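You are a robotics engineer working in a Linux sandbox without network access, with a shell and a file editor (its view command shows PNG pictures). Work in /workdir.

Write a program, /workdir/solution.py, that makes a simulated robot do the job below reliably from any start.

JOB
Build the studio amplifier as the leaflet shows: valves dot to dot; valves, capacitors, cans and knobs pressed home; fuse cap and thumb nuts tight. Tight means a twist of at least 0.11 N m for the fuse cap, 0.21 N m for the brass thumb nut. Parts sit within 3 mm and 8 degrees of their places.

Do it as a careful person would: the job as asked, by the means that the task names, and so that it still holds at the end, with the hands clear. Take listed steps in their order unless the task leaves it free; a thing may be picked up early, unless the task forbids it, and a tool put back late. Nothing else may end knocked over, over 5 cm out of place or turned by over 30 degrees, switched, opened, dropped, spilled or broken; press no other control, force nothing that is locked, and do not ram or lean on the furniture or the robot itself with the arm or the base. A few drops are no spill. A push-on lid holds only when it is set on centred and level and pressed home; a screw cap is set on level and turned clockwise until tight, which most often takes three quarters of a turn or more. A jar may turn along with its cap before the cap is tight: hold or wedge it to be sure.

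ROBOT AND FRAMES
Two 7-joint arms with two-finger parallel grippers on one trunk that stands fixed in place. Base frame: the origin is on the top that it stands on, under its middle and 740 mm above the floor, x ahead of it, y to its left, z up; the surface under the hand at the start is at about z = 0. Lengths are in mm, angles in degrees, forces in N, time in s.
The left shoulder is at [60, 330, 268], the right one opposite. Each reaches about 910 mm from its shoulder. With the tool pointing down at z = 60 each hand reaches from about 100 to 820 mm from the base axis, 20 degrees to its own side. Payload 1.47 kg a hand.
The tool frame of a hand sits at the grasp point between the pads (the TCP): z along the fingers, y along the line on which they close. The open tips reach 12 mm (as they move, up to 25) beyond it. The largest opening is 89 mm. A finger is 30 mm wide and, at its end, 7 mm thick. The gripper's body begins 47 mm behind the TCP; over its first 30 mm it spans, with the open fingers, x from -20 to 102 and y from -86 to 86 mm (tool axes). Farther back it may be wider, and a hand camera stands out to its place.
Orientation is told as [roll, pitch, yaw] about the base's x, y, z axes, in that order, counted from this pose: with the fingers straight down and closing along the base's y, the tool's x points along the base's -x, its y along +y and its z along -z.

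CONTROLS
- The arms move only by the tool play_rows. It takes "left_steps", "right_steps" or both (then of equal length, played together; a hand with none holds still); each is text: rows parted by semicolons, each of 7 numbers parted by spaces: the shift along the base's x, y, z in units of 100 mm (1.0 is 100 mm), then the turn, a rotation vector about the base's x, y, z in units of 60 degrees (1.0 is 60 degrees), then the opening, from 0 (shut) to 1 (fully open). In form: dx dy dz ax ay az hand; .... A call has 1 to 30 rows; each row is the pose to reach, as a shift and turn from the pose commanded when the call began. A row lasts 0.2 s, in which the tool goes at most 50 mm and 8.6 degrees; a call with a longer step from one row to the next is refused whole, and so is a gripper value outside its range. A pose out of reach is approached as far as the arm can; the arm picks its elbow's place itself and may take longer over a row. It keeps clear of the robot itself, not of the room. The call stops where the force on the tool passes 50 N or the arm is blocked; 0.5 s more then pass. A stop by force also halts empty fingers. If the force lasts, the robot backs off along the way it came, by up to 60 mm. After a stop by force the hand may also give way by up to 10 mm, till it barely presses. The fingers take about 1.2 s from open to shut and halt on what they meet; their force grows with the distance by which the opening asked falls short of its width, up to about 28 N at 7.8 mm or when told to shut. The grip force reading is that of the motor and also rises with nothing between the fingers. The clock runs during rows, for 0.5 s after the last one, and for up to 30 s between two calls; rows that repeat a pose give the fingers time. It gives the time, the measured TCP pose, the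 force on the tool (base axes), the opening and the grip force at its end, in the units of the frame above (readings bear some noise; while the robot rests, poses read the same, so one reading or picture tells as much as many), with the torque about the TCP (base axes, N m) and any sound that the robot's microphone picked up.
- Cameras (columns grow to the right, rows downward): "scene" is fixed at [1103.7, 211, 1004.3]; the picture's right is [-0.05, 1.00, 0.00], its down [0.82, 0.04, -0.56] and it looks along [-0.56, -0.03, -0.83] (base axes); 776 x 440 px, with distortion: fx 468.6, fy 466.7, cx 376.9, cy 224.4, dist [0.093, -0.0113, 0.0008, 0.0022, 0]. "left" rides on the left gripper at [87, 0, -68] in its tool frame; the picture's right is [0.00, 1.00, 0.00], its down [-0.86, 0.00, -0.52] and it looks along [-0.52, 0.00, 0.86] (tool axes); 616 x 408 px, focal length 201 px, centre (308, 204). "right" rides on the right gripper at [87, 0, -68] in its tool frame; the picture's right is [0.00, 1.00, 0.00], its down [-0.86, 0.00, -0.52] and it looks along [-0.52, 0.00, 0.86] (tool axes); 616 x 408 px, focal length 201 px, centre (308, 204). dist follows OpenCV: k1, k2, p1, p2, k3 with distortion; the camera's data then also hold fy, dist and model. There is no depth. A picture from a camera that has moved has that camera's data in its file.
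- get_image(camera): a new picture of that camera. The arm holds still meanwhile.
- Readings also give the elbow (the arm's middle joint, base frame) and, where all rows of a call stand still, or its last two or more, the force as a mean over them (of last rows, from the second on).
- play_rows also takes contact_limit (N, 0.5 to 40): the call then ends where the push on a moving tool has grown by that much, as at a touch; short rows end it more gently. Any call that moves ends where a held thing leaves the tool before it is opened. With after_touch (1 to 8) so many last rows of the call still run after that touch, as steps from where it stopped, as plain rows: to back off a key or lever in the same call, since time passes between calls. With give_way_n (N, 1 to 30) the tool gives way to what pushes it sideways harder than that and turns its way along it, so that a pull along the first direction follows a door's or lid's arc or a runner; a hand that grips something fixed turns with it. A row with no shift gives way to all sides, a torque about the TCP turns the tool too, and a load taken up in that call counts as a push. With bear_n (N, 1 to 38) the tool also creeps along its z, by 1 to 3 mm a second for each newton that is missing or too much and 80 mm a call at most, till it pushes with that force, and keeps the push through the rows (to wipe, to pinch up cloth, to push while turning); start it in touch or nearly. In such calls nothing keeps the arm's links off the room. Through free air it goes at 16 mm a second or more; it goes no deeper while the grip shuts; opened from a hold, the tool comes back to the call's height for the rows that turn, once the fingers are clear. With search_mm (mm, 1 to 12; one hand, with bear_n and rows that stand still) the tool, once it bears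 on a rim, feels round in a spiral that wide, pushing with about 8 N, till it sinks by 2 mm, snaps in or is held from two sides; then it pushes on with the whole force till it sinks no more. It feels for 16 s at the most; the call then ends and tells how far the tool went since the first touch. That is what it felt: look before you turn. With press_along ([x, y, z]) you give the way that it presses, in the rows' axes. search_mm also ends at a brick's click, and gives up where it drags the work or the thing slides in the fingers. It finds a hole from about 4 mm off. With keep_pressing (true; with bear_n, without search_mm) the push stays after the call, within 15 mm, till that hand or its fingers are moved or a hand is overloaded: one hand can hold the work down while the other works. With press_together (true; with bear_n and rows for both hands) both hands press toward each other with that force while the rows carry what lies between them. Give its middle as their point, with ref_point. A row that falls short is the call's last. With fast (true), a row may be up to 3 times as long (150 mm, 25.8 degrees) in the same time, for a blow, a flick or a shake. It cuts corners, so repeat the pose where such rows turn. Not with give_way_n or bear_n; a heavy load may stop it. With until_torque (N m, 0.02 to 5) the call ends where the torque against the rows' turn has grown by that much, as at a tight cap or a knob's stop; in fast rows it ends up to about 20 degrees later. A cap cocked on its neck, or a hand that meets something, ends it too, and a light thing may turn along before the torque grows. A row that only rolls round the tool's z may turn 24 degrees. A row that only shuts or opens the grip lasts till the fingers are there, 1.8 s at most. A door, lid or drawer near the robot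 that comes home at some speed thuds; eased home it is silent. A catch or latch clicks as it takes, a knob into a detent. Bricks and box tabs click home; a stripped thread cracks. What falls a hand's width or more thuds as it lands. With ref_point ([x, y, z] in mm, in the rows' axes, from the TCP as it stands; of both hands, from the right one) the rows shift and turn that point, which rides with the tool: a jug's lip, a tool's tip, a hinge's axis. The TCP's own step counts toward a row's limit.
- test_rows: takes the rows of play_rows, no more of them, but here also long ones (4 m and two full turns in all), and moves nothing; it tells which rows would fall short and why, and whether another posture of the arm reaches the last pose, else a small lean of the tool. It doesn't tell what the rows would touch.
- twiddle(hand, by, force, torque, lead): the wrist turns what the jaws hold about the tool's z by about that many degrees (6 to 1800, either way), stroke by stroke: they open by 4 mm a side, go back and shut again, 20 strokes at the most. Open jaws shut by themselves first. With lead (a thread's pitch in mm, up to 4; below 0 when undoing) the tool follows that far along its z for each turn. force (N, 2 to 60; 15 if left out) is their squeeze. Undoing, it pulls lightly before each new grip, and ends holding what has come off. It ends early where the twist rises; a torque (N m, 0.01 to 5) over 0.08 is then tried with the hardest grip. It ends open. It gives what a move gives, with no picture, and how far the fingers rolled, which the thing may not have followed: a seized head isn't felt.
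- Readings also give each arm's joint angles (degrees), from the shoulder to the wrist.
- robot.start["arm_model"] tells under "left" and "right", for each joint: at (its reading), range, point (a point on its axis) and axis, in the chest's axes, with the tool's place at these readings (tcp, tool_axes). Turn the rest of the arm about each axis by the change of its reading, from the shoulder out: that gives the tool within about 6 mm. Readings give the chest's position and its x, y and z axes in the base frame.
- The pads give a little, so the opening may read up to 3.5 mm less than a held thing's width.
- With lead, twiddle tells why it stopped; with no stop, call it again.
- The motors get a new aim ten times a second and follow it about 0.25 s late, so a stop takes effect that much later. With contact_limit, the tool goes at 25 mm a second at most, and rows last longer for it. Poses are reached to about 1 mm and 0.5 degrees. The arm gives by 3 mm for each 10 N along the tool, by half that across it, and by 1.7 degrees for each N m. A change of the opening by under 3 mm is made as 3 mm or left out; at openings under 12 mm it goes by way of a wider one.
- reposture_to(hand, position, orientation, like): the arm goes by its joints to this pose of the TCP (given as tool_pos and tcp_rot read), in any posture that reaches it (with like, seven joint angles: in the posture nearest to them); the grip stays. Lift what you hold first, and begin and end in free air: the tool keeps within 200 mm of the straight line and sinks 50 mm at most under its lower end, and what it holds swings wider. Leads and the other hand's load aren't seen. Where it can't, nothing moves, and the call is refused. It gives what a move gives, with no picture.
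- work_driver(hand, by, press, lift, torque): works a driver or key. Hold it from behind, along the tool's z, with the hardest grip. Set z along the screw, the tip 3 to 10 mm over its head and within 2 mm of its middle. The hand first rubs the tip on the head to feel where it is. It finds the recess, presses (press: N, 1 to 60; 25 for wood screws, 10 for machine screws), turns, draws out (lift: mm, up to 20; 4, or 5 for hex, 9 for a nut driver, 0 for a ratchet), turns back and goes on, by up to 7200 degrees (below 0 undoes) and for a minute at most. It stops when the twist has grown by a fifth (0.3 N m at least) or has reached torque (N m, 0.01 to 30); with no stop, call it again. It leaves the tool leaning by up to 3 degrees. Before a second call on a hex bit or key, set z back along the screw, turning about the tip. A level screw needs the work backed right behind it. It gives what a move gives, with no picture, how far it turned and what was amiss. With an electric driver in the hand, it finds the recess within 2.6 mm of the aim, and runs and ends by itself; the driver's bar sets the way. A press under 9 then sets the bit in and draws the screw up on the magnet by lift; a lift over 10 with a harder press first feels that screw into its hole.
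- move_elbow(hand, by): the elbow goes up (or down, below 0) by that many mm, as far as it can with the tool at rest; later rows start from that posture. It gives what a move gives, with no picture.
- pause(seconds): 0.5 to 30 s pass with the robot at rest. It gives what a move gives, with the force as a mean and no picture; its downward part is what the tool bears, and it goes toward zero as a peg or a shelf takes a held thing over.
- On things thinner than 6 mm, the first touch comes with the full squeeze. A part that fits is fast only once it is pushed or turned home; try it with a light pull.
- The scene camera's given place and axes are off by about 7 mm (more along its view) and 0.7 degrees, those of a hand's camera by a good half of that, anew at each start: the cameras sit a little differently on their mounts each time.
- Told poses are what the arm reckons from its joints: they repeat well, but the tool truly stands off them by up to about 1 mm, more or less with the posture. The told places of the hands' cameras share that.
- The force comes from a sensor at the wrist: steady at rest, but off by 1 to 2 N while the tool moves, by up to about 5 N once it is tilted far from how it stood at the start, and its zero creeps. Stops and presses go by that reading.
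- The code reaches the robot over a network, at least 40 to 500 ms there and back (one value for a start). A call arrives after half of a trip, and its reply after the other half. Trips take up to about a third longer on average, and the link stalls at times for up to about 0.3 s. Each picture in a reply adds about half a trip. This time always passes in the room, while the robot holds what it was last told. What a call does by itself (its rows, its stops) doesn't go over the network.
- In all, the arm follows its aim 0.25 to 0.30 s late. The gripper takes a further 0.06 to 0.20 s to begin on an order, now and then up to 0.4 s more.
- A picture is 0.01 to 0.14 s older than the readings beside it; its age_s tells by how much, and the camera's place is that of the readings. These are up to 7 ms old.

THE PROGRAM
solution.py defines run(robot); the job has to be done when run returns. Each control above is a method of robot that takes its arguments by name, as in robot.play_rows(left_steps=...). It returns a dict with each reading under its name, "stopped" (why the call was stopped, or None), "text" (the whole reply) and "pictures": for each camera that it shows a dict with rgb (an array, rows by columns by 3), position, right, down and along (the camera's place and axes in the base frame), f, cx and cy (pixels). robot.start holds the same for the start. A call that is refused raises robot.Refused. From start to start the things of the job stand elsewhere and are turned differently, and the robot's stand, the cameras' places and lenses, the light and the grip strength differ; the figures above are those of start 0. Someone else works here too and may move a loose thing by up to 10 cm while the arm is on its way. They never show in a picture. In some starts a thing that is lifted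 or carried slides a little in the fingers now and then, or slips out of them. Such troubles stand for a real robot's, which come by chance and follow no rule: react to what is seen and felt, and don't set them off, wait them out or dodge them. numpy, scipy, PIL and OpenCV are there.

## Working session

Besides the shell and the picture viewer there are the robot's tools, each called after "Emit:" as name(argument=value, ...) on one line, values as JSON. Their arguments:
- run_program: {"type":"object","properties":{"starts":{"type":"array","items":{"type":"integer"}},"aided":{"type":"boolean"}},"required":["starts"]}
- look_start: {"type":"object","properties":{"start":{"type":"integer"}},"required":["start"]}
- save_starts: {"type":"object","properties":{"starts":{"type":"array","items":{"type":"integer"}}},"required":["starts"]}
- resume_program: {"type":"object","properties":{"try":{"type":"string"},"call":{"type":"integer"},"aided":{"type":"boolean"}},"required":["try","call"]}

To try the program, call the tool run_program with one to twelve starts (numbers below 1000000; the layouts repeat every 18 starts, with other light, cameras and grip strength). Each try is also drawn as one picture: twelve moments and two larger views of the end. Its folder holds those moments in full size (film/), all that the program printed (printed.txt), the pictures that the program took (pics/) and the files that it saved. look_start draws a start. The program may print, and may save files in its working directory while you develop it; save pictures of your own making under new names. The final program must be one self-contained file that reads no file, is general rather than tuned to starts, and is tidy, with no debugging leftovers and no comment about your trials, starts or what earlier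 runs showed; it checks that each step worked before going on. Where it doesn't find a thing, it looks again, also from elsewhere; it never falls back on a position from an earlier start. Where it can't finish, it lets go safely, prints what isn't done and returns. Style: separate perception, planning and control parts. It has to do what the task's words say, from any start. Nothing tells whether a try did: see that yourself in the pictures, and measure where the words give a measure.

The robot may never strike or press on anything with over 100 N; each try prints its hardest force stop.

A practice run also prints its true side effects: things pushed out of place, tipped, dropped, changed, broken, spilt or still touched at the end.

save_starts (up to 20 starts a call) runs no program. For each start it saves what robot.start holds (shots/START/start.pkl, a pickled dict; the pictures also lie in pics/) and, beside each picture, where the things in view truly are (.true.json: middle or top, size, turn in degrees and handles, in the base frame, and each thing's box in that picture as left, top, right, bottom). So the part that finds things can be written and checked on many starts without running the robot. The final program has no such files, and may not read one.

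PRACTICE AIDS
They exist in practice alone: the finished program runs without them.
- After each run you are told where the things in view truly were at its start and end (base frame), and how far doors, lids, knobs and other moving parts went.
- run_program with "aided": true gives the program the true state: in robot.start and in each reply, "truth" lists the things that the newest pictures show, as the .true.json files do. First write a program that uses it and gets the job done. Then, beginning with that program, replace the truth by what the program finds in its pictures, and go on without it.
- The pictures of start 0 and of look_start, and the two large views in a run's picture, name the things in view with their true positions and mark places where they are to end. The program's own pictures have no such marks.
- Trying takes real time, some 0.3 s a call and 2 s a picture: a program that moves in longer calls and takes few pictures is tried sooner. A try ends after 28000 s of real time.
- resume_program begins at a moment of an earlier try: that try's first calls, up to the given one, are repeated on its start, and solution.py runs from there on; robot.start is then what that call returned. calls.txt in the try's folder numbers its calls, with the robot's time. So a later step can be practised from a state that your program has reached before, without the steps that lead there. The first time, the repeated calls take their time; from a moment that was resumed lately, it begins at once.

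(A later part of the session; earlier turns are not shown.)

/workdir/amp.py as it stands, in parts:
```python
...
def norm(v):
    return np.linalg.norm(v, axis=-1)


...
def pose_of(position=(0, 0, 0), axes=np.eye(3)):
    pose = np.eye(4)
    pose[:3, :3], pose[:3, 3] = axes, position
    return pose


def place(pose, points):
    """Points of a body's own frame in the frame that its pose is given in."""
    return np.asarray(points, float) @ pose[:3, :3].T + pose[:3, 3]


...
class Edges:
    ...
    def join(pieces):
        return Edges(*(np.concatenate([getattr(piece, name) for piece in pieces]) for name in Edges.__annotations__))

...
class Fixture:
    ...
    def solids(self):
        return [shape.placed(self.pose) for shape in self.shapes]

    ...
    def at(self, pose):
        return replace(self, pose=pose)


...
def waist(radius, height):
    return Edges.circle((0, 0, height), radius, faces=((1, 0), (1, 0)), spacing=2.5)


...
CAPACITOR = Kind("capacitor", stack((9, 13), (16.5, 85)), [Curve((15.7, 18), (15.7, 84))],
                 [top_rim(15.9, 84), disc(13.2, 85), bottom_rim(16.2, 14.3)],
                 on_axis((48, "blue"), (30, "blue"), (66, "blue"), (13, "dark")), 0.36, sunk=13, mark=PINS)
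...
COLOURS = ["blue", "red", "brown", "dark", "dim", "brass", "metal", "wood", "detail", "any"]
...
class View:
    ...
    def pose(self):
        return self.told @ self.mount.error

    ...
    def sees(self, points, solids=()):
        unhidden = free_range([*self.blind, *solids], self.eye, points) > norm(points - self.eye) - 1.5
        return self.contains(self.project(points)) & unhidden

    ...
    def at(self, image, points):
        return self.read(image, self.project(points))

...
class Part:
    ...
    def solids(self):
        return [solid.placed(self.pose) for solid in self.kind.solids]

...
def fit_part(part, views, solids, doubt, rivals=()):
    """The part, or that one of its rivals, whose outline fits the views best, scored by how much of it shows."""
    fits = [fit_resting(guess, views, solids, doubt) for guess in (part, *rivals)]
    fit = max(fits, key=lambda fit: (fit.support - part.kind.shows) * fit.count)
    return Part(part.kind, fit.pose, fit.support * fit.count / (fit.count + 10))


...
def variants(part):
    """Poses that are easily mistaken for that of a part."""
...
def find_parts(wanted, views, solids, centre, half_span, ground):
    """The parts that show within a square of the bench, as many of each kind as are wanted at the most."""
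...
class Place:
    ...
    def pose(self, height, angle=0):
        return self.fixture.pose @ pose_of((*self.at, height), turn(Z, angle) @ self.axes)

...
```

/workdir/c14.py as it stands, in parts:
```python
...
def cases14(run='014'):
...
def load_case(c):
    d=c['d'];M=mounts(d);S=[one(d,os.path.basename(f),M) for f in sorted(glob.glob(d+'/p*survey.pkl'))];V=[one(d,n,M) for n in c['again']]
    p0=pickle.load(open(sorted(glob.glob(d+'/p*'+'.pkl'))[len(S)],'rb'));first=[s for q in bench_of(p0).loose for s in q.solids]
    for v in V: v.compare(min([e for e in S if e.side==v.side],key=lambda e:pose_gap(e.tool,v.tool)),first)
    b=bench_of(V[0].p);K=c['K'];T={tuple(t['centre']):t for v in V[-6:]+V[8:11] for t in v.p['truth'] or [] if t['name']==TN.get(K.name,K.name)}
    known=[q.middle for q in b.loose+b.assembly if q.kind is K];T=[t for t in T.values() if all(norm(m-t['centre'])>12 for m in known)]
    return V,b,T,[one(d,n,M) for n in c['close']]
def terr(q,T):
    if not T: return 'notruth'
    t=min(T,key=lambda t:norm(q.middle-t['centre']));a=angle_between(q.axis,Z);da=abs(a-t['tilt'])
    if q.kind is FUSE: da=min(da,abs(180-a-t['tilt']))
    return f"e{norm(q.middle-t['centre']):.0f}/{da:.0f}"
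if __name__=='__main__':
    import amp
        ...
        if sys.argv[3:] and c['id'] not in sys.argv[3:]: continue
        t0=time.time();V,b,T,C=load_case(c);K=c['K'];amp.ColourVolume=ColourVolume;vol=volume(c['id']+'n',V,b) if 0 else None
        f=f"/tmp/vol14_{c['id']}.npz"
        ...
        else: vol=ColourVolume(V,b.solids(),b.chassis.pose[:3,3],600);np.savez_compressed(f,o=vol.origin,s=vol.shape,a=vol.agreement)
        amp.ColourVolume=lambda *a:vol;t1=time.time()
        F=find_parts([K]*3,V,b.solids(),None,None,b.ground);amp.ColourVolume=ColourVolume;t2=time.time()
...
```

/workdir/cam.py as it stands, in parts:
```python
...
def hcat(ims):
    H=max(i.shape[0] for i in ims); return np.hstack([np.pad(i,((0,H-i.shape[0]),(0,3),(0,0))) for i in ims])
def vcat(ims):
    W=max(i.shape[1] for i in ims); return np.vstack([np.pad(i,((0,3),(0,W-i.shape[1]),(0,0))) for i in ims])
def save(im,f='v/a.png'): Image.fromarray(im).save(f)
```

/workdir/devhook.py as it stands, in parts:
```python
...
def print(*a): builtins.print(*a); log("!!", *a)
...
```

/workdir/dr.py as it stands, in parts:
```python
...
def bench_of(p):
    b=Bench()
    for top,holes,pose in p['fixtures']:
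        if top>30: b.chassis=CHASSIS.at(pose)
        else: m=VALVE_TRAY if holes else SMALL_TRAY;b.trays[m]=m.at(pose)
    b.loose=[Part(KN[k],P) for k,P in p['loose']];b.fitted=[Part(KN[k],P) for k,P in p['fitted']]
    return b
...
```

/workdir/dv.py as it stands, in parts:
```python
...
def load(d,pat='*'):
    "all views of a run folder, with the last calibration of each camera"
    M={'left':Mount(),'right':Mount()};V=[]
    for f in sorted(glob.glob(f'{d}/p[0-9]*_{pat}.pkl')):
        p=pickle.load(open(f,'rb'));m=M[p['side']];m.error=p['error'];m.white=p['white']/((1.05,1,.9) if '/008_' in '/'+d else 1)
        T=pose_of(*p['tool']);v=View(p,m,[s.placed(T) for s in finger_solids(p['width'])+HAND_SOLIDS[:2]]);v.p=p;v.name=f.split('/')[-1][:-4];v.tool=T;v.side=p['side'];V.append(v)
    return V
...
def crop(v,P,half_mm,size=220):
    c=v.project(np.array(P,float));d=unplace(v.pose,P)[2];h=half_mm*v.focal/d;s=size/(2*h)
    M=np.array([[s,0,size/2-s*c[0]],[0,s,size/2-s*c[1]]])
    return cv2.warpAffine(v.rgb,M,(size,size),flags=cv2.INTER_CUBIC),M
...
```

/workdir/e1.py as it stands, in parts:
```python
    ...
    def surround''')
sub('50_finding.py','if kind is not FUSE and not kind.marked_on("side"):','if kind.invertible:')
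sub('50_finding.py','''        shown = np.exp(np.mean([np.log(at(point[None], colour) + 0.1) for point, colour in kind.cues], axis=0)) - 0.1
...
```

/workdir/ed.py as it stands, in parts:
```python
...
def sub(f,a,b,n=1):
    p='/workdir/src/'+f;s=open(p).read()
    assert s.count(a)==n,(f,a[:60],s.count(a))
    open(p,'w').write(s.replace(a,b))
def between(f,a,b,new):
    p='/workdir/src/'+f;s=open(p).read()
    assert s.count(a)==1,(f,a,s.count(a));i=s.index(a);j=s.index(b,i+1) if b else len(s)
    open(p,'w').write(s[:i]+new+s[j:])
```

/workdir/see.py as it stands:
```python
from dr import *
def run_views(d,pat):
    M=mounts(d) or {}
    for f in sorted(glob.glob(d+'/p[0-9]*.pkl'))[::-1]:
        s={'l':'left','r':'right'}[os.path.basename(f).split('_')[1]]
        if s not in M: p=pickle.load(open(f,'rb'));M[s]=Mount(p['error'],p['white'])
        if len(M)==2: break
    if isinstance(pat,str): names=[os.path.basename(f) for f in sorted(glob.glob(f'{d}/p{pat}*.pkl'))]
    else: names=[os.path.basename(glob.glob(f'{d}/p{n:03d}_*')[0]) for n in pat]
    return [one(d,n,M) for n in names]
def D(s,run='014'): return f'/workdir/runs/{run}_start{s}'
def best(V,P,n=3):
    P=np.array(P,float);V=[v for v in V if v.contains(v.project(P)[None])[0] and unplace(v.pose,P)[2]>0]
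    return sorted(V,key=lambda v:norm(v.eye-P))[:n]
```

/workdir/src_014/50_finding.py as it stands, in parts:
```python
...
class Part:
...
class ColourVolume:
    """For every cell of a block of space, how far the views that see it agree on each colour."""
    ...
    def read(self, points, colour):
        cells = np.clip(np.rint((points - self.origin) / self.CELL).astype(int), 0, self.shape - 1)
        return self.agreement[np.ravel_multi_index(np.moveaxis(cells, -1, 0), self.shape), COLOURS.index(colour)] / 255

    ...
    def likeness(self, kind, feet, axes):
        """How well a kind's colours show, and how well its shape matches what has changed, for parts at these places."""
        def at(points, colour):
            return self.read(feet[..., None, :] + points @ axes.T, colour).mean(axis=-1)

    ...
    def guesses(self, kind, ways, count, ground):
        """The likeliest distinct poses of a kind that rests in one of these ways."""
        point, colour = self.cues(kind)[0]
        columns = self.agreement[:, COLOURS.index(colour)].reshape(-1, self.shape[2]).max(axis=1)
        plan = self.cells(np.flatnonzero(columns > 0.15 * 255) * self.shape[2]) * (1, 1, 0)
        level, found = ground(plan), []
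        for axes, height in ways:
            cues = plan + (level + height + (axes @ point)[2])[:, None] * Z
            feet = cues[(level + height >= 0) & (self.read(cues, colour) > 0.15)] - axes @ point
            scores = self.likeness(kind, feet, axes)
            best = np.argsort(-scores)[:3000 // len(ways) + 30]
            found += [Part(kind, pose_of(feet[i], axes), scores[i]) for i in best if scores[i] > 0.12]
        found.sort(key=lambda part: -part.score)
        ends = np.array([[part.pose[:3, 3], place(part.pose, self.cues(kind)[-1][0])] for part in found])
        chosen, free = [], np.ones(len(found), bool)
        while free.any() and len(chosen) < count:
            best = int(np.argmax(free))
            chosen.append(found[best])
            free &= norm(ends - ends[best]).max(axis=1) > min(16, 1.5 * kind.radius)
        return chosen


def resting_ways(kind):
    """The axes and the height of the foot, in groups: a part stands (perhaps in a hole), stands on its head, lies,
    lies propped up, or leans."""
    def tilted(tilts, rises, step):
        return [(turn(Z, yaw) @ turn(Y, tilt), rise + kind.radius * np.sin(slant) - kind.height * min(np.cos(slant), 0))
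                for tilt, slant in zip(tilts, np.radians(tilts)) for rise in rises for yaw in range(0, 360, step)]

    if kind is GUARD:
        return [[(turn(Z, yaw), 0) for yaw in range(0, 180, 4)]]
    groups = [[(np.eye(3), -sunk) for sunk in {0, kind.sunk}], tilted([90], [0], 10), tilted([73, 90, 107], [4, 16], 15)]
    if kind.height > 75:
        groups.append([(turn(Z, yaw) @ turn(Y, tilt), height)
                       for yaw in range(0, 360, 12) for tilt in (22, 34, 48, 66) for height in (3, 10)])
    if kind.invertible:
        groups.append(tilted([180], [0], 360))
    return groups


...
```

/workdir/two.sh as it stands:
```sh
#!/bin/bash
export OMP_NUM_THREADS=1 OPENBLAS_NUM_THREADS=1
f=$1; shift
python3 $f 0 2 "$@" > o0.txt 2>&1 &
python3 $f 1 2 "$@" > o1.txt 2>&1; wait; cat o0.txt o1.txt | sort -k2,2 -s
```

View /workdir/v/a.png

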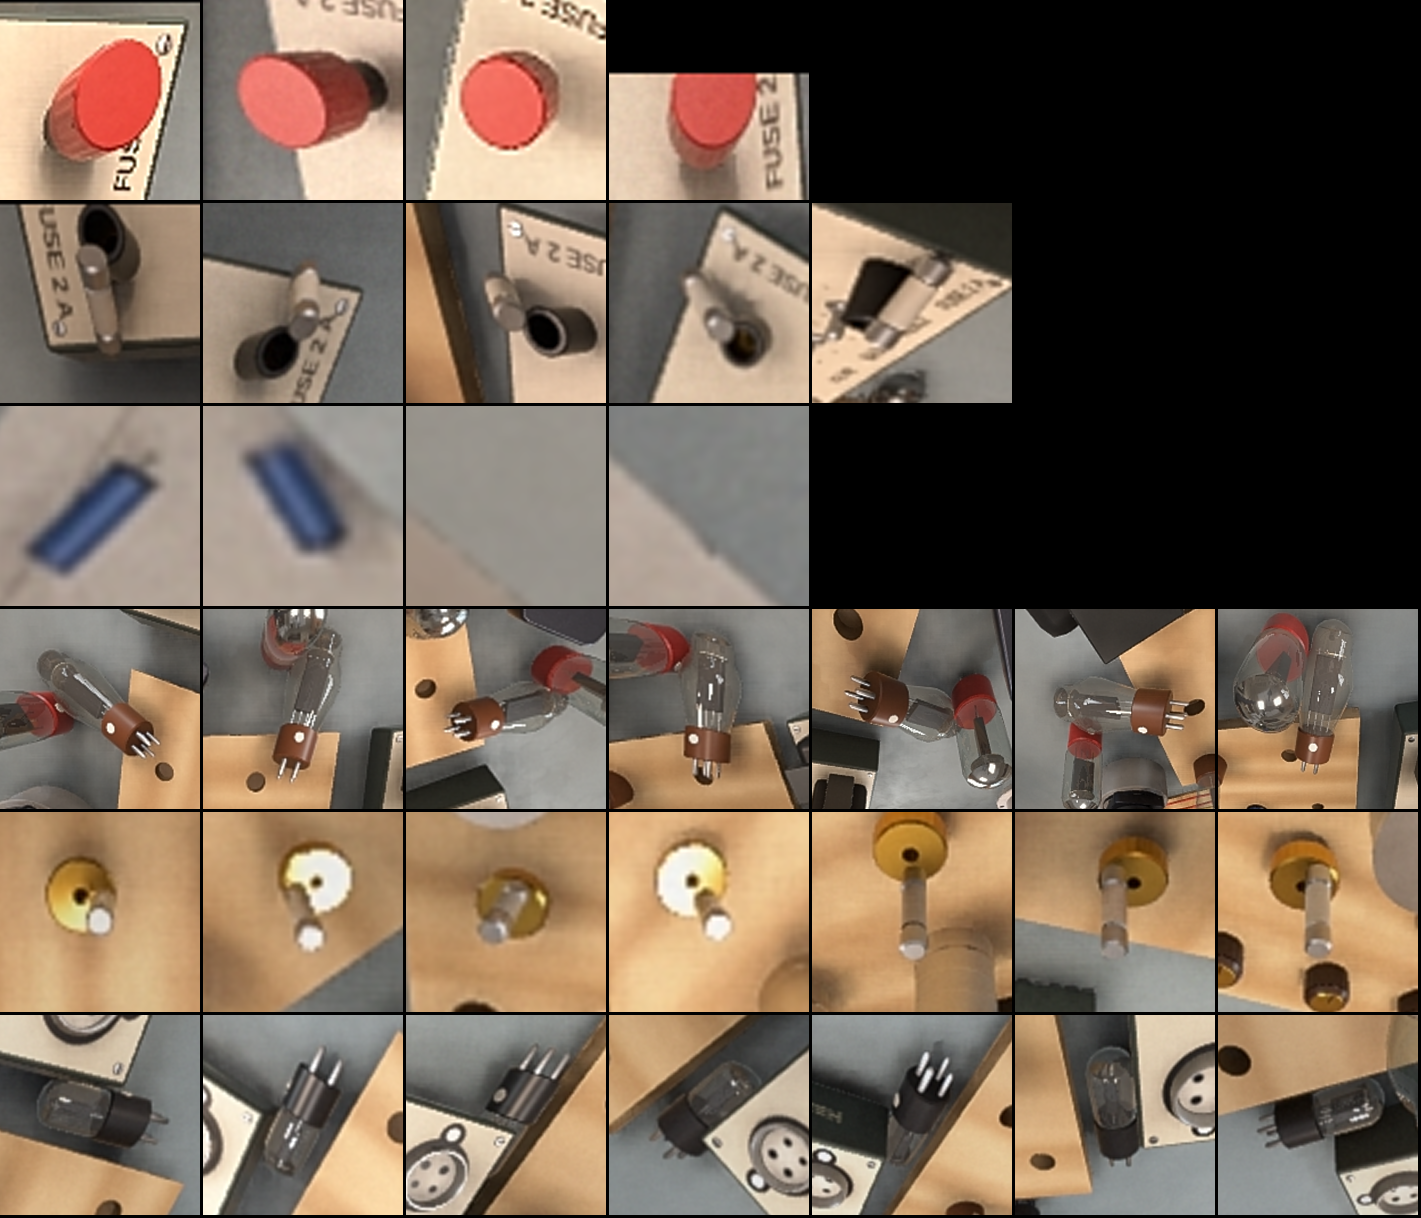

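```bash
cd /workdir; export OMP_NUM_THREADS=1 OPENBLAS_NUM_THREADS=1; cp -r src src_015pre; cat ed.py; cat > e.py <<'E'
from ed import *
f='50_finding.py'
sub(f,'''            return self.read(feet[..., None, :] + points @ axes.T, colour).mean(axis=-1)''','''            return self.read(feet[..., None, :] + points @ np.swapaxes(axes, -1, -2), colour).mean(axis=-1)''')
between(f,'''        found.sort(key=lambda part: -part.score)
        ends''','''def resting_ways(kind):''','''        return self.distinct(found, count)

    def strays(self, kind, count):
        """The likeliest distinct poses of a kind that is caught on something, any way up, by narrowing rounds of trials."""
        (point, colour), chance = self.cues(kind)[0], np.random.default_rng(0)
        cells = np.flatnonzero(self.agreement[:, COLOURS.index(colour)] > 0.25 * 255)
        if not len(cells):
            return []
        cues, axes = self.cells(chance.choice(cells, 100000)), Rotation.from_quat(chance.normal(size=(100000, 4))).as_matrix()
        for spread in (1, 0.6, 0.3, 0):
            scores = self.likeness(kind, cues - axes @ point, axes)
            order = np.argsort(-scores)
            best = order[np.sort(np.unique(cues[order] // 16, axis=0, return_index=True)[1])[:8 * count]]
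            found = [Part(kind, pose_of(cues[i] - axes[i] @ point, axes[i]), scores[i]) for i in best if scores[i] > 0.12]
            steps = spread * chance.normal(size=(80, 1, 6)) * (np.arange(80) > 0)[:, None, None]
            cues = (cues[best] + 3 * steps[..., :3]).reshape(-1, 3)
            axes = (Rotation.from_rotvec(0.2 * steps[:, 0, 3:]).as_matrix()[:, None] @ axes[best]).reshape(-1, 3, 3)
        return self.distinct(found, count)

    def distinct(self, parts, count):
        """So many of the best-scored parts, leaving out those that nearly repeat a better one."""
        parts = sorted(parts, key=lambda part: -part.score)
        ends = np.array([[part.pose[:3, 3], place(part.pose, self.cues(part.kind)[-1][0])] for part in parts])
        chosen, free = [], np.ones(len(parts), bool)
        while free.any() and len(chosen) < count:
            best = int(np.argmax(free))
            chosen.append(parts[best])
            free &= norm(ends - ends[best]).max(axis=1) > min(16, 1.5 * parts[best].kind.radius)
        return chosen


''')
E
python3 e.py; ./mk.sh; cat > t.py <<'E'
from c14 import *
def vol_of(c):
    z=np.load(f"/tmp/vol14_{c['id']}.npz");vol=ColourVolume.__new__(ColourVolume);vol.origin,vol.shape,vol.agreement,vol.compared=z['o'],z['s'],z['a'],True;return vol
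for c in cases14():
    if c['id'] in('91.2','93.1','95.3','99.1','99.2'):
        V,b,T,C=load_case(c);vol=vol_of(c);t=time.time();S=vol.strays(c['K'],30)
        print(c['id'],f'{time.time()-t:.1f}s',' '.join(f"{q.score:.2f}:{terr(q,T)}" for q in S))
E
python3 t.py
```

```text
import sys
def sub(f,a,b,n=1):
    p='/workdir/src/'+f;s=open(p).read()
    assert s.count(a)==n,(f,a[:60],s.count(a))
    open(p,'w').write(s.replace(a,b))
def between(f,a,b,new):
    p='/workdir/src/'+f;s=open(p).read()
    assert s.count(a)==1,(f,a,s.count(a));i=s.index(a);j=s.index(b,i+1) if b else len(s)
    open(p,'w').write(s[:i]+new+s[j:])
91.2 0.6s 1.63:e3/41 1.46:e11/178 1.21:e12/14 1.14:e12/71 1.12:e9/17 1.11:e12/3 0.95:e17/131 0.93:e394/102 0.87:e408/97 0.87:e395/86 0.85:e386/95 0.81:e401/110 0.80:e385/75 0.72:e389/47 0.65:e397/111 0.63:e14/150 0.60:e13/63 0.58:e28/146 0.56:e398/140 0.54:e17/157 0.52:e387/143 0.49:e405/175 0.48:e383/107 0.47:e24/144 0.41:e409/55 0.40:e422/159 0.39:e18/128 0.39:e402/11 0.37:e405/110 0.32:e421/20
93.1 0.7s 1.61:e544/15 1.58:e221/46 1.57:e549/31 1.54:e456/55 1.53:e542/10 1.52:e346/47 1.51:e113/33 1.51:e338/2 1.49:e421/19 1.48:e191/3 1.48:e109/14 1.47:e513/16 1.47:e110/39 1.45:e533/25 1.45:e502/49 1.45:e431/13 1.45:e120/34 1.44:e554/29 1.44:e404/13 1.44:e425/54 1.44:e403/31 1.44:e416/9 1.44:e465/49 1.43:e179/34 1.42:e170/30 1.42:e111/49 1.42:e540/53 1.42:e461/29 1.42:e345/13 1.41:e134/52
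95.3 0.6s 1.08:e3/11 1.00:e8/15 0.92:e16/11 0.90:e527/42 0.90:e497/39 0.87:e575/32 0.87:e561/4 0.86:e4/1 0.86:e575/34 0.86:e575/42 0.85:e542/32 0.84:e559/8 0.83:e561/44 0.83:e586/11 0.83:e576/10 0.81:e604/8 0.81:e552/18 0.80:e16/8 0.80:e539/35 0.79:e547/31 0.78:e614/28 0.78:e629/52 0.78:e13/15 0.76:e618/6 0.76:e4/17 0.75:e574/22 0.75:e630/25 0.74:e569/22 0.74:e43/13 0.73:e521/28
99.1 0.6s 1.55:e542/4 1.55:e124/52 1.53:e641/8 1.51:e681/63 1.51:e667/63 1.49:e65/72 1.49:e662/76 1.48:e519/70 1.48:e87/72 1.48:e670/11 1.47:e119/83 1.46:e564/7 1.46:e152/19 1.45:e544/50 1.44:e670/89 1.44:e81/90 1.44:e86/86 1.43:e551/75 1.43:e571/84 1.43:e20/77 1.43:e520/64 1.43:e2/8 1.42:e27/87 1.39:e549/86 1.39:e115/73 1.39:e571/87 1.39:e120/39 1.38:e552/76 1.38:e539/13 1.38:e80/84
99.2 0.6s 1.26:e15/24 1.18:e552/15 1.14:e13/31 1.14:e12/0 1.13:e552/15 1.09:e613/7 1.09:e573/9 1.09:e13/4 1.09:e484/48 1.07:e585/8 1.04:e20/24 1.04:e116/88 1.04:e14/14 1.03:e16/7 1.01:e20/51 1.00:e521/24 1.00:e18/45 1.00:e570/32 0.99:e487/11 0.99:e511/20 0.99:e18/33 0.99:e549/33 0.98:e524/32 0.97:e595/42 0.96:e536/10 0.96:e594/19 0.95:e620/26 0.95:e25/25 0.95:e22/45 0.95:e18/30
```

```bash
cd /workdir; export OMP_NUM_THREADS=1 OPENBLAS_NUM_THREADS=1; python3 - <<'E'
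s=open('c14.py').read()
s=s.replace("first=[s for q in bench_of(p0).loose for s in q.solids]","now=bench_of(V[0].p).loose;first=[s for q in bench_of(p0).loose if q.kind is c['K'] and all(o.kind is not q.kind or norm(o.middle-q.middle)>8 for o in now) for s in q.solids]")
s=s.replace("if __name__=='__main__':",'''def vol_of(c,V,b):
    f=f"/tmp/vol15_{c['id']}.npz";vol=ColourVolume.__new__(ColourVolume)
    if os.path.exists(f): z=np.load(f);vol.origin,vol.shape,vol.agreement,vol.compared=z['o'],z['s'],z['a'],True
    else: vol=ColourVolume(V,b.solids(),b.chassis.pose[:3,3],600);np.savez_compressed(f,o=vol.origin,s=vol.shape,a=vol.agreement)
    return vol
if __name__=='__main__':''')
i=s.index("amp.ColourVolume=ColourVolume;vol=volume");j=s.index("        amp.ColourVolume=lambda")
s=s[:i]+"vol=vol_of(c,V,b)\n"+s[j:]
open('c14.py','w').write(s)
E
cat > t.py <<'E'
from c14 import *
for c in list(cases14())[int(sys.argv[1])::int(sys.argv[2])]:
    V,b,T,C=load_case(c);vol=vol_of(c,V,b);t=time.time();S=vol.strays(c['K'],30)
    def ch(q):
        P=place(q.pose,np.linspace(q.kind.sunk+3,q.kind.height-3,6)[:,None]*Z);So=b.solids(without=q);x=np.concatenate([v.at(v.changes.astype(np.float32),P[v.sees(P,So)]) for v in V if v.sees(P,So).any() and norm(v.eye-q.middle)<520] or [[0]]);return x.mean()
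    print(c['id'],c['K'].name,' '.join(f"{q.score:.2f}:{terr(q,T)}" for q in S[:8]),'\n    ',' '.join(f"{q.kind.name[:4]}{ch(q):.2f}" for q in b.loose),flush=True)
E
time ./two.sh t.py >/dev/null; cat o0.txt o1.txt
```

```text
100.1 knob 1.05:e9/4 0.94:e10/33 0.84:e4/75 0.80:e14/6 0.42:e20/53 0.32:e29/33 0.26:e940/19 0.22:e19/14 
     rect0.03 outp0.04 outp0.03 driv0.06 driv0.07 capa0.11 valv0.15 fuse0.31 shie0.16 shie0.25 thum0.09 knob0.18 thum0.08 knob0.20 fuse0.11
100.3 valve guard 1.17:e10/170 1.01:e14/64 0.91:e16/77 0.75:e23/124 0.70:e22/158 0.69:e15/11 0.67:e28/47 0.62:e44/55 
     rect0.05 outp0.05 outp0.05 driv0.03 driv0.03 capa0.14 fuse0.17 thum0.09 knob0.11 thum0.08 knob0.07 fuse0.10
101.1 fuse 1.66:e4/24 1.64:e4/8 1.60:e6/5 1.59:e5/5 1.56:e3/30 1.38:e5/22 1.29:e235/74 1.27:e8/34 
     outp0.02 rect0.03 driv0.02 driv0.00 capa0.01 capa0.04 outp0.02 shie0.05 thum0.04 valv0.07 thum0.06 fuse0.03 shie0.04 knob0.04 knob0.05 knob0.09
101.3 capacitor 1.37:e3/9 1.11:e12/18 1.10:e6/27 0.83:e19/11 0.82:e16/9 0.77:e11/4 0.77:e24/3 0.76:e17/12 
     outp0.10 rect0.09 driv0.08 driv0.05 capa0.26 outp0.12 shie0.07 thum0.05 valv0.10 thum0.04 shie0.05 knob0.04 knob0.08 knob0.07 fuse1.00
90.1 knob 0.68:e9/126 0.60:e12/88 0.55:e7/132 0.51:e10/96 0.49:e6/27 0.28:e20/89 0.26:e646/125 0.25:e30/42 
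     driv0.04 driv0.01 outp0.05 outp0.03 capa0.11 capa0.07 rect0.07 shie0.12 valv0.08 shie0.10 fuse0.07 thum0.10 thum0.10 knob0.04 knob0.05 fuse0.15
91.2 fuse cap 1.66:e7/96 1.53:e8/27 1.46:e12/19 1.19:e12/155 0.97:e14/11 0.95:e19/135 0.75:e15/53 0.58:e28/127 
     capa0.05 rect0.03 outp0.01 driv0.01 outp0.03 driv0.03 capa0.02 shie0.04 shie0.06 valv0.05 thum0.11 thum0.10 knob0.07 knob0.04 knob0.06
92.2 capacitor 0.99:e7/14 0.86:e5/0 0.81:e16/9 0.72:e11/21 0.69:e21/8 0.69:e13/5 0.68:e26/21 0.67:e31/45 
     outp0.12 rect0.03 outp0.01 driv0.00 driv0.00 capa0.11 fuse0.23 shie0.16 knob0.14 knob0.11 thum0.13 valv0.11 shie0.11 thum0.10 fuse0.23
92.4 thumb nut 1.31:notruth 1.29:notruth 1.27:notruth 1.25:notruth 0.61:notruth 0.60:notruth 0.50:notruth 0.49:notruth 
     outp0.04 outp0.01 driv0.00 driv0.03 capa0.02 fuse0.15 shie0.15 knob0.07 knob0.11 valv0.23 shie0.05 thum0.06 fuse0.12 capa1.00 rect1.00
93.2 capacitor  
     driv0.96 rect0.08 outp0.08 outp0.06 driv0.04 capa0.17 fuse0.03 shie0.04 thum0.07 shie0.02 knob0.04 knob0.04 valv0.02 knob0.02 thum0.06 fuse0.04
94.1 knob 1.54:e8/58 1.35:e6/72 1.33:e8/56 0.76:e20/123 0.44:e24/74 0.41:e927/109 0.41:e927/75 0.40:e936/55 
     capa0.10 outp0.09 outp0.12 capa0.19 rect0.11 driv0.06 driv0.04 valv0.18 fuse0.27 thum0.10 shie0.28 thum0.12 knob0.20 shie0.21 knob0.21 fuse0.25
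94.3 driver valve 0.57:e61936/110 0.57:e61934/45 0.51:e61980/58 0.47:e61941/92 0.46:e61957/58 0.43:e61961/55 0.43:e61944/74 0.43:e61949/75 
     capa1.00 outp0.06 outp0.09 capa0.09 rect0.04 driv0.03 valv0.13 thum0.10 shie0.18 thum0.09 knob0.11 shie0.14 knob0.11 fuse0.12
95.1 fuse 1.64:e5/12 1.47:e2/10 1.43:e168/33 1.42:e164/69 1.38:e12/30 1.38:e16/10 1.36:e172/81 1.29:e3/40 
     capa0.02 rect0.07 driv0.06 outp0.04 outp0.03 capa0.04 driv0.05 shie0.07 fuse0.04 shie0.05 knob0.05 thum0.11 knob0.04 thum0.10 valv0.06 knob0.03
95.3 output valve 1.00:e8/15 0.94:e5/5 0.93:e14/10 0.88:e4/2 0.81:e6/18 0.76:e16/11 0.73:e14/18 0.73:e20/12 
     capa0.01 rect0.37 driv0.07 outp0.04 capa0.14 driv0.08 fuse0.01 shie0.21 knob0.11 thum0.16 knob0.02 thum0.08 valv0.16 knob0.02
96.1 knob 1.15:e6/3 1.00:e10/50 0.95:e8/1 0.76:e16/87 0.70:e16/28 0.65:e13/10 0.51:e736/16 0.50:e722/12 
     rect0.06 driv0.02 outp0.02 capa0.09 driv0.04 outp0.04 capa0.06 valv0.19 thum0.10 thum0.06 shie0.12 knob0.10 shie0.16 fuse0.20 fuse0.17 knob0.01
97.1 fuse 1.54:e3/17 1.41:e258/81 1.41:e5/20 1.37:e2/6 1.34:e7/19 1.29:e7/27 1.25:e11/29 1.23:e7/38 
     capa0.23 driv0.05 rect0.05 outp0.05 driv0.03 outp0.03 capa0.18 valv0.03 fuse0.13 thum0.08 shie0.07 shie0.09 thum0.05 knob0.04 knob0.04 knob0.09
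97.3 driver valve 1.38:e8/7 1.33:e9/1 1.31:e5/14 1.28:e15/5 1.28:e13/9 1.22:e125/2 1.20:e30/3 1.19:e17/18 
     capa0.21 outp0.04 driv0.01 outp0.03 capa0.08 valv0.05 fuse0.16 thum0.06 shie0.06 shie0.07 thum0.05 knob0.09 knob0.04 knob0.08
98.2 fuse cap 1.81:e3/49 1.75:e4/54 1.70:e5/24 1.52:e14/45 0.92:e18/67 0.66:e14/49 0.59:e19/24 0.44:e26/34 
     rect0.06 outp0.06 driv0.03 driv0.02 outp0.09 capa0.14 capa0.13 shie0.06 shie0.09 knob0.01 valv0.08 knob0.06 thum0.10 thum0.10 fuse0.08
98.4 output valve 1.24:e5/4 1.21:e5/4 1.12:e8/6 1.07:e9/7 1.02:e17/7 0.97:e8/21 0.96:e11/18 0.96:e10/25 
     rect0.03 driv0.02 driv0.01 outp0.02 capa0.19 capa0.22 shie0.14 knob0.07 valv0.04 knob0.02 thum0.23 thum0.08 fuse0.20
99.2 driver valve 1.19:e11/10 1.18:e12/29 1.15:e14/30 1.15:e13/26 1.10:e26/42 1.08:e21/44 1.08:e15/34 1.07:e18/33 
     capa0.06 rect0.03 outp0.08 outp0.06 driv0.09 capa0.09 shie0.09 valv0.11 shie0.09 fuse0.06 knob0.03 thum0.12 knob0.06 knob0.13 thum0.11
100.2 shield can 1.27:e16/4 1.26:e6/5 1.23:e15/15 1.23:e36/9 1.22:e12/1 1.21:e23/10 1.18:e7/19 1.15:e17/3 
     rect0.04 outp0.03 outp0.05 driv0.05 driv0.07 capa0.12 valv0.20 fuse0.12 shie0.21 thum0.08 knob0.03 thum0.06 knob0.09 fuse0.02
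100.4 thumb nut 1.21:notruth 1.13:notruth 0.91:notruth 0.83:notruth 0.62:notruth 0.45:notruth 0.41:notruth 0.36:notruth 
     rect0.10 outp0.11 outp0.04 driv0.09 driv0.09 capa0.16 fuse0.07 knob0.04 thum0.04 knob0.05 fuse0.05
101.2 fuse cap 1.59:e5/39 1.48:e12/31 0.95:e18/23 0.94:e18/38 0.73:e26/23 0.57:e31/43 0.57:e21/10 0.50:e22/17 
     outp0.00 rect0.01 driv0.00 driv0.02 capa0.00 capa0.00 outp0.02 shie0.03 thum0.06 valv0.01 thum0.03 shie0.02 knob0.02 knob0.02 knob0.02
101.4 driver valve 1.38:e3/15 1.34:e8/17 1.32:e11/31 1.27:e5/161 1.21:e4/168 1.13:e17/20 1.12:e21/4 1.02:e31/39 
     outp0.03 rect0.09 driv0.07 capa0.10 outp0.08 shie0.07 thum0.06 valv0.04 thum0.09 shie0.14 knob0.08 knob0.13 knob0.13 fuse1.00
91.1 fuse 1.68:e8/12 1.62:e3/10 1.43:e9/21 1.40:e70/81 1.39:e7/9 1.35:e10/27 1.33:e17/14 1.33:e10/21 
     capa0.04 rect0.02 outp0.03 driv0.01 outp0.02 driv0.01 capa0.02 fuse0.03 shie0.06 shie0.06 valv0.01 thum0.12 thum0.07 knob0.08 knob0.03 knob0.03
92.1 knob 1.10:e7/11 0.94:e9/50 0.92:e5/4 0.44:e17/81 0.25:e368/72 0.23:e713/63 0.22:e375/53 0.20:e375/40 
     outp0.06 rect0.05 outp0.05 driv0.05 driv0.05 capa0.16 capa0.09 fuse0.11 shie0.08 knob0.06 knob0.08 thum0.09 valv0.12 shie0.09 thum0.15 fuse0.16
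92.3 rectifier valve 1.24:e8/7 1.19:e7/0 1.15:e11/20 1.12:e9/4 1.08:e10/5 1.08:e18/9 1.07:e23/1 1.04:e13/3 
     outp0.07 outp0.02 driv0.00 driv0.00 capa0.07 fuse0.12 shie0.05 knob0.06 knob0.07 thum0.11 valv0.19 shie0.04 thum0.08 fuse0.12 capa1.00
93.1 fuse 1.41:e264/21 1.21:e7/13 1.19:e264/19 1.18:e13/39 1.14:e3/25 1.11:e262/7 1.11:e271/10 1.11:e6/13 
     capa0.06 driv0.01 rect0.01 outp0.02 outp0.03 driv0.03 capa0.01 fuse0.15 shie0.12 thum0.09 shie0.10 knob0.05 knob0.11 valv0.10 knob0.07 thum0.06
93.3 shield can 1.47:e625/3 1.42:e4/15 1.40:e627/33 1.38:e6/11 1.35:e6/32 1.32:e13/4 1.28:e624/20 1.28:e616/2 
     driv0.94 rect0.01 outp0.03 outp0.04 driv0.02 capa0.03 fuse0.23 thum0.25 shie0.91 knob0.11 knob0.14 valv0.20 knob0.16 thum0.09 fuse0.07
94.2 fuse cap 1.72:e6/137 1.71:e7/16 1.65:e6/154 1.29:e18/156 1.04:e8/88 0.83:e13/45 0.78:e18/37 0.68:e16/55 
     capa0.08 outp0.08 outp0.12 capa0.18 rect0.10 driv0.06 driv0.05 valv0.06 thum0.12 shie0.09 thum0.06 knob0.05 shie0.12 knob0.07 fuse0.17
94.4 output valve 1.23:e8/11 1.13:e7/16 1.13:e9/10 1.09:e12/17 1.04:e12/23 1.02:e6/22 0.98:e7/29 0.89:e12/24 
     capa1.00 outp0.11 capa0.23 rect0.09 driv0.06 valv0.07 thum0.10 shie0.10 thum0.06 knob0.09 shie0.11 knob0.09 fuse0.20
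95.2 shield can 0.70:e1176/21 0.59:e1166/8 0.58:e1171/41 0.47:e1173/3 0.44:e1177/18 0.36:e1168/44 0.34:e1166/10 0.34:e1152/8 
     capa0.01 rect0.13 driv0.05 outp0.07 outp0.05 capa0.09 driv0.03 fuse0.03 shie0.05 knob0.06 thum0.06 knob0.03 thum0.09 valv0.01 knob0.02
95.4 thumb nut 1.54:notruth 1.47:notruth 1.38:notruth 1.23:notruth 1.17:notruth 1.02:notruth 0.81:notruth 0.57:notruth 
     capa0.05 rect0.41 driv0.05 outp0.02 capa0.11 driv0.07 fuse0.01 shie0.04 knob0.02 knob0.03 thum0.08 valv0.04 knob0.00
96.2 capacitor 1.41:e17/3 1.24:e5/6 1.17:e11/13 1.12:e15/30 1.12:e16/46 1.11:e19/3 0.82:e20/24 0.77:e25/26 
     rect0.05 driv0.06 outp0.03 driv0.03 outp0.97 capa0.05 valv0.04 thum0.04 thum0.03 shie0.05 knob0.10 shie0.03 fuse0.09 knob0.00
97.2 driver valve 1.33:e12/1 1.29:e8/4 1.15:e2/1 1.13:e26/28 1.08:e33/3 1.08:e10/11 1.00:e9/8 0.92:e6/3 
     capa0.01 rect0.02 outp0.05 driv0.02 outp0.03 capa0.28 valv0.09 fuse0.07 thum0.09 shie0.05 shie0.08 thum0.07 knob0.06 knob0.02 knob0.00
98.1 knob 1.26:e6/32 1.10:e10/79 1.00:e8/49 0.86:e12/98 0.37:e20/130 0.18:e755/37 0.15:e592/33 0.14:e570/36 
     rect0.02 outp0.04 driv0.01 driv0.01 outp0.06 capa0.05 capa0.06 shie0.02 shie0.04 fuse0.02 knob0.02 valv0.04 knob0.02 thum0.02 thum0.05 fuse0.06
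98.3 shield can 1.19:e23/53 1.08:e27/156 0.96:e26/49 0.95:e36/147 0.88:e43/137 0.81:e17/34 0.74:e12/34 0.73:e18/164 
     rect0.10 outp0.06 driv0.01 driv0.01 outp0.10 capa0.04 capa0.10 shie0.03 knob0.11 valv0.15 knob0.04 thum0.21 thum0.14 fuse0.08
99.1 fuse 1.53:e5/32 1.52:e4/3 1.46:e5/18 1.35:e16/78 1.33:e13/51 1.31:e13/69 1.31:e153/16 1.27:e9/38 
     capa0.02 rect0.03 outp0.04 outp0.02 driv0.04 driv0.03 capa0.04 shie0.18 valv0.14 shie0.22 fuse0.07 knob0.02 thum0.45 knob0.05 knob0.06 thum0.10
99.3 thumb nut 1.26:notruth 1.15:notruth 1.07:notruth 1.00:notruth 0.51:notruth 0.36:notruth 0.30:notruth 0.22:notruth 
     capa0.02 rect0.03 outp0.03 outp0.06 driv0.08 capa0.07 shie0.05 valv0.08 shie0.06 fuse0.01 knob0.04 knob0.04 knob0.04 thum0.05
real	5m26.642s
user	10m39.376s
sys	0m2.624s
```

```bash
cd /workdir; export OMP_NUM_THREADS=1 OPENBLAS_NUM_THREADS=1; cat > t.py <<'E'
from c14 import *
rows=[]
for c in cases14():
    if c['id'] in('92.2','96.2','101.3'):
        V,b,T,C=load_case(c)
        P=T[0]['centre'];rows.append(hcat([crop(v,P,c['K'].height*.6+5,280)[0] for v in best(C,P,3)+best(V,P,2)]))
save(vcat(rows))
E
python3 t.py; cat ex.py
```

```text
"finder followed by the close look"
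from nf import *
for d,A,n,rs,new in list(cases())[int(sys.argv[1])::int(sys.argv[2])]:
    new=[r for r in new if r['id'] in LAB and (not sys.argv[3:] or r['id'] in sys.argv[3:] or r['kind'].split()[-1] in sys.argv[3:])]
    if not new: continue
    V,b,parts=setup(d,A,rs);base=list(b.loose)
    for r in new:
        K=r['K'];b.loose=base+[q for k,q in parts.items() if k!=r['id']];t=parts[r['id']]
        amp.ColourVolume=CV;vol=volume(r['id'],V,b);vol.compared=True;amp.ColourVolume=lambda *a:vol
        F=find_parts([K]*3,V,b.solids(),None,None,b.ground);i=next((i for i,q in enumerate(F) if errs(q,t)[0]<25),-1)
        if i<0: print(r['id'],K.name,'NOT FOUND');continue
        C=closeups(r);bb=bench_of(C[0].p);S=bb.solids()+[s for k,q in parts.items() if int(k[3:])<int(r['id'][3:]) for s in q.solids];q=fit_part(F[i],C,S,3,variants(F[i]));e=errs(q,t)
        print(r['id'],K.name[-6:].strip().replace(' ','_'),f'rank{i}',"e%.0f/%.0f ->"%errs(F[i],t),"e%.0f/%.0f"%e,f'{q.score:.2f}/{K.shows}','BAD' if e[0]>3 or e[1]>6 or q.score<K.shows else '',flush=True)
```

View /workdir/v/a.png

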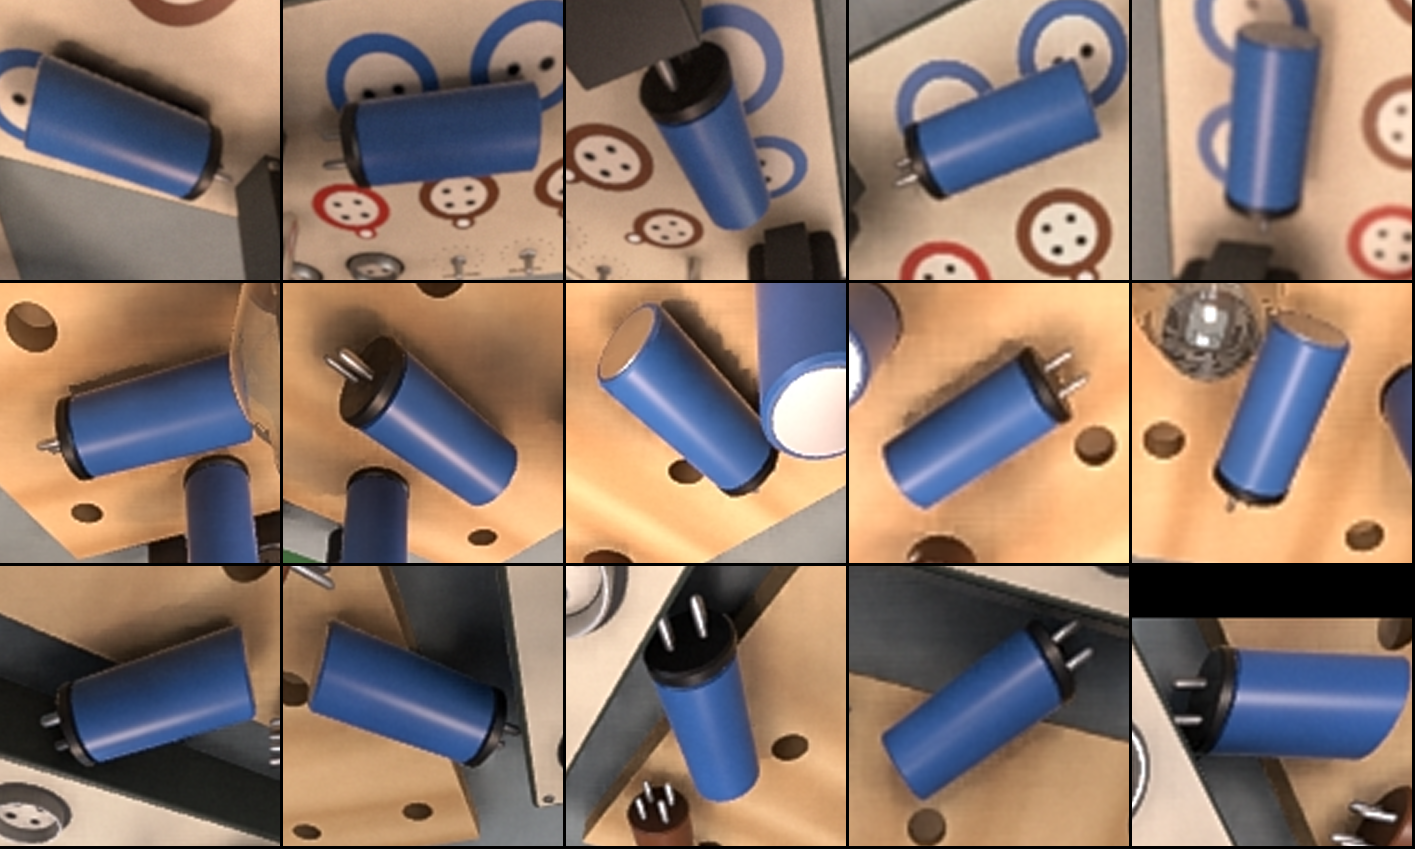

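```bash
cd /workdir; export OMP_NUM_THREADS=1 OPENBLAS_NUM_THREADS=1; cat > t.py <<'E'
from c14 import *
base=list(CAPACITOR.rims)
for c in cases14():
    if c['id'] in('92.2','96.2','101.3'):
        V,b,T,C=load_case(c);vol=vol_of(c,V,b);import amp;amp.ColourVolume=lambda *a:vol
        CAPACITOR.rims=base;F=find_parts([c['K']],V,b.solids(),None,None,b.ground)[0]
        for h in (None,17,18,19,20,21):
            CAPACITOR.rims=base+([waist(16,h)] if h else [])
            R=[fit_part(g,C,b.solids(),3) for g in [F,*variants(F)]]
            print(c['id'],h,' '.join(f"{q.score:.2f}:{terr(q,T)}" for q in R))
E
python3 t.py
```

```text
101.3 None 0.48:e1/0 0.23:e20/1 0.47:e1/0 0.48:e1/0 0.23:e19/0 0.24:e8/1 0.40:e13/1 0.40:e13/1 0.21:e35/1
101.3 17 0.42:e1/0 0.23:e18/1 0.43:e1/0 0.38:e3/1 0.19:e20/1 0.20:e12/1 0.37:e13/1 0.37:e13/1 0.20:e35/1
101.3 18 0.45:e1/0 0.22:e19/1 0.45:e1/0 0.45:e1/0 0.20:e20/1 0.20:e10/1 0.36:e13/1 0.36:e13/1 0.21:e34/1
101.3 19 0.48:e1/1 0.22:e20/1 0.48:e1/0 0.47:e1/1 0.21:e17/0 0.20:e10/1 0.35:e13/1 0.36:e13/1 0.21:e35/0
101.3 20 0.48:e1/0 0.21:e20/0 0.48:e1/0 0.48:e1/0 0.20:e20/1 0.21:e8/1 0.36:e13/1 0.36:e20/0 0.21:e35/0
101.3 21 0.42:e1/0 0.21:e21/0 0.43:e1/0 0.42:e1/0 0.20:e20/1 0.20:e10/1 0.35:e13/1 0.35:e13/1 0.21:e35/0
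92.2 None 0.57:e1/1 0.26:e21/2 0.57:e1/1 0.58:e1/1 0.30:e17/1 0.25:e12/1 0.53:e12/1 0.53:e12/1 0.31:e32/2
92.2 17 0.52:e1/1 0.24:e21/2 0.52:e1/1 0.47:e2/1 0.27:e17/1 0.21:e11/1 0.49:e12/1 0.49:e12/1 0.30:e31/2
92.2 18 0.55:e0/1 0.24:e22/1 0.54:e0/1 0.53:e0/1 0.23:e22/2 0.22:e11/1 0.49:e12/1 0.49:e12/1 0.28:e32/2
92.2 19 0.58:e0/1 0.27:e16/1 0.58:e0/1 0.58:e0/1 0.24:e22/2 0.21:e11/1 0.47:e12/1 0.47:e12/1 0.28:e32/2
92.2 20 0.60:e1/1 0.26:e18/1 0.60:e1/1 0.60:e1/1 0.25:e22/2 0.21:e11/2 0.46:e12/1 0.46:e12/1 0.29:e30/2
92.2 21 0.54:e1/1 0.26:e18/1 0.54:e1/1 0.55:e1/1 0.27:e17/2 0.21:e10/2 0.46:e12/1 0.46:e12/1 0.30:e31/2
96.2 None 0.52:e1/1 0.29:e18/0 0.52:e1/1 0.52:e1/1 0.33:e22/1 0.23:e15/1 0.51:e13/1 0.51:e13/1 0.33:e37/0
96.2 17 0.50:e3/0 0.27:e18/0 0.44:e3/0 0.50:e3/1 0.27:e25/1 0.26:e8/0 0.47:e13/1 0.48:e13/1 0.30:e32/0
96.2 18 0.52:e1/0 0.28:e19/0 0.51:e1/0 0.51:e1/0 0.27:e26/1 0.26:e7/0 0.47:e13/1 0.47:e13/1 0.31:e34/0
96.2 19 0.54:e1/0 0.27:e19/0 0.54:e1/0 0.54:e1/1 0.28:e25/1 0.26:e7/0 0.47:e13/1 0.46:e19/1 0.30:e34/1
96.2 20 0.53:e0/0 0.27:e20/0 0.54:e0/0 0.52:e0/0 0.27:e27/1 0.26:e7/0 0.46:e13/1 0.46:e13/1 0.30:e35/0
96.2 21 0.52:e1/1 0.27:e18/1 0.52:e1/1 0.49:e1/0 0.27:e25/1 0.26:e7/0 0.46:e13/1 0.46:e13/1 0.31:e36/0
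```

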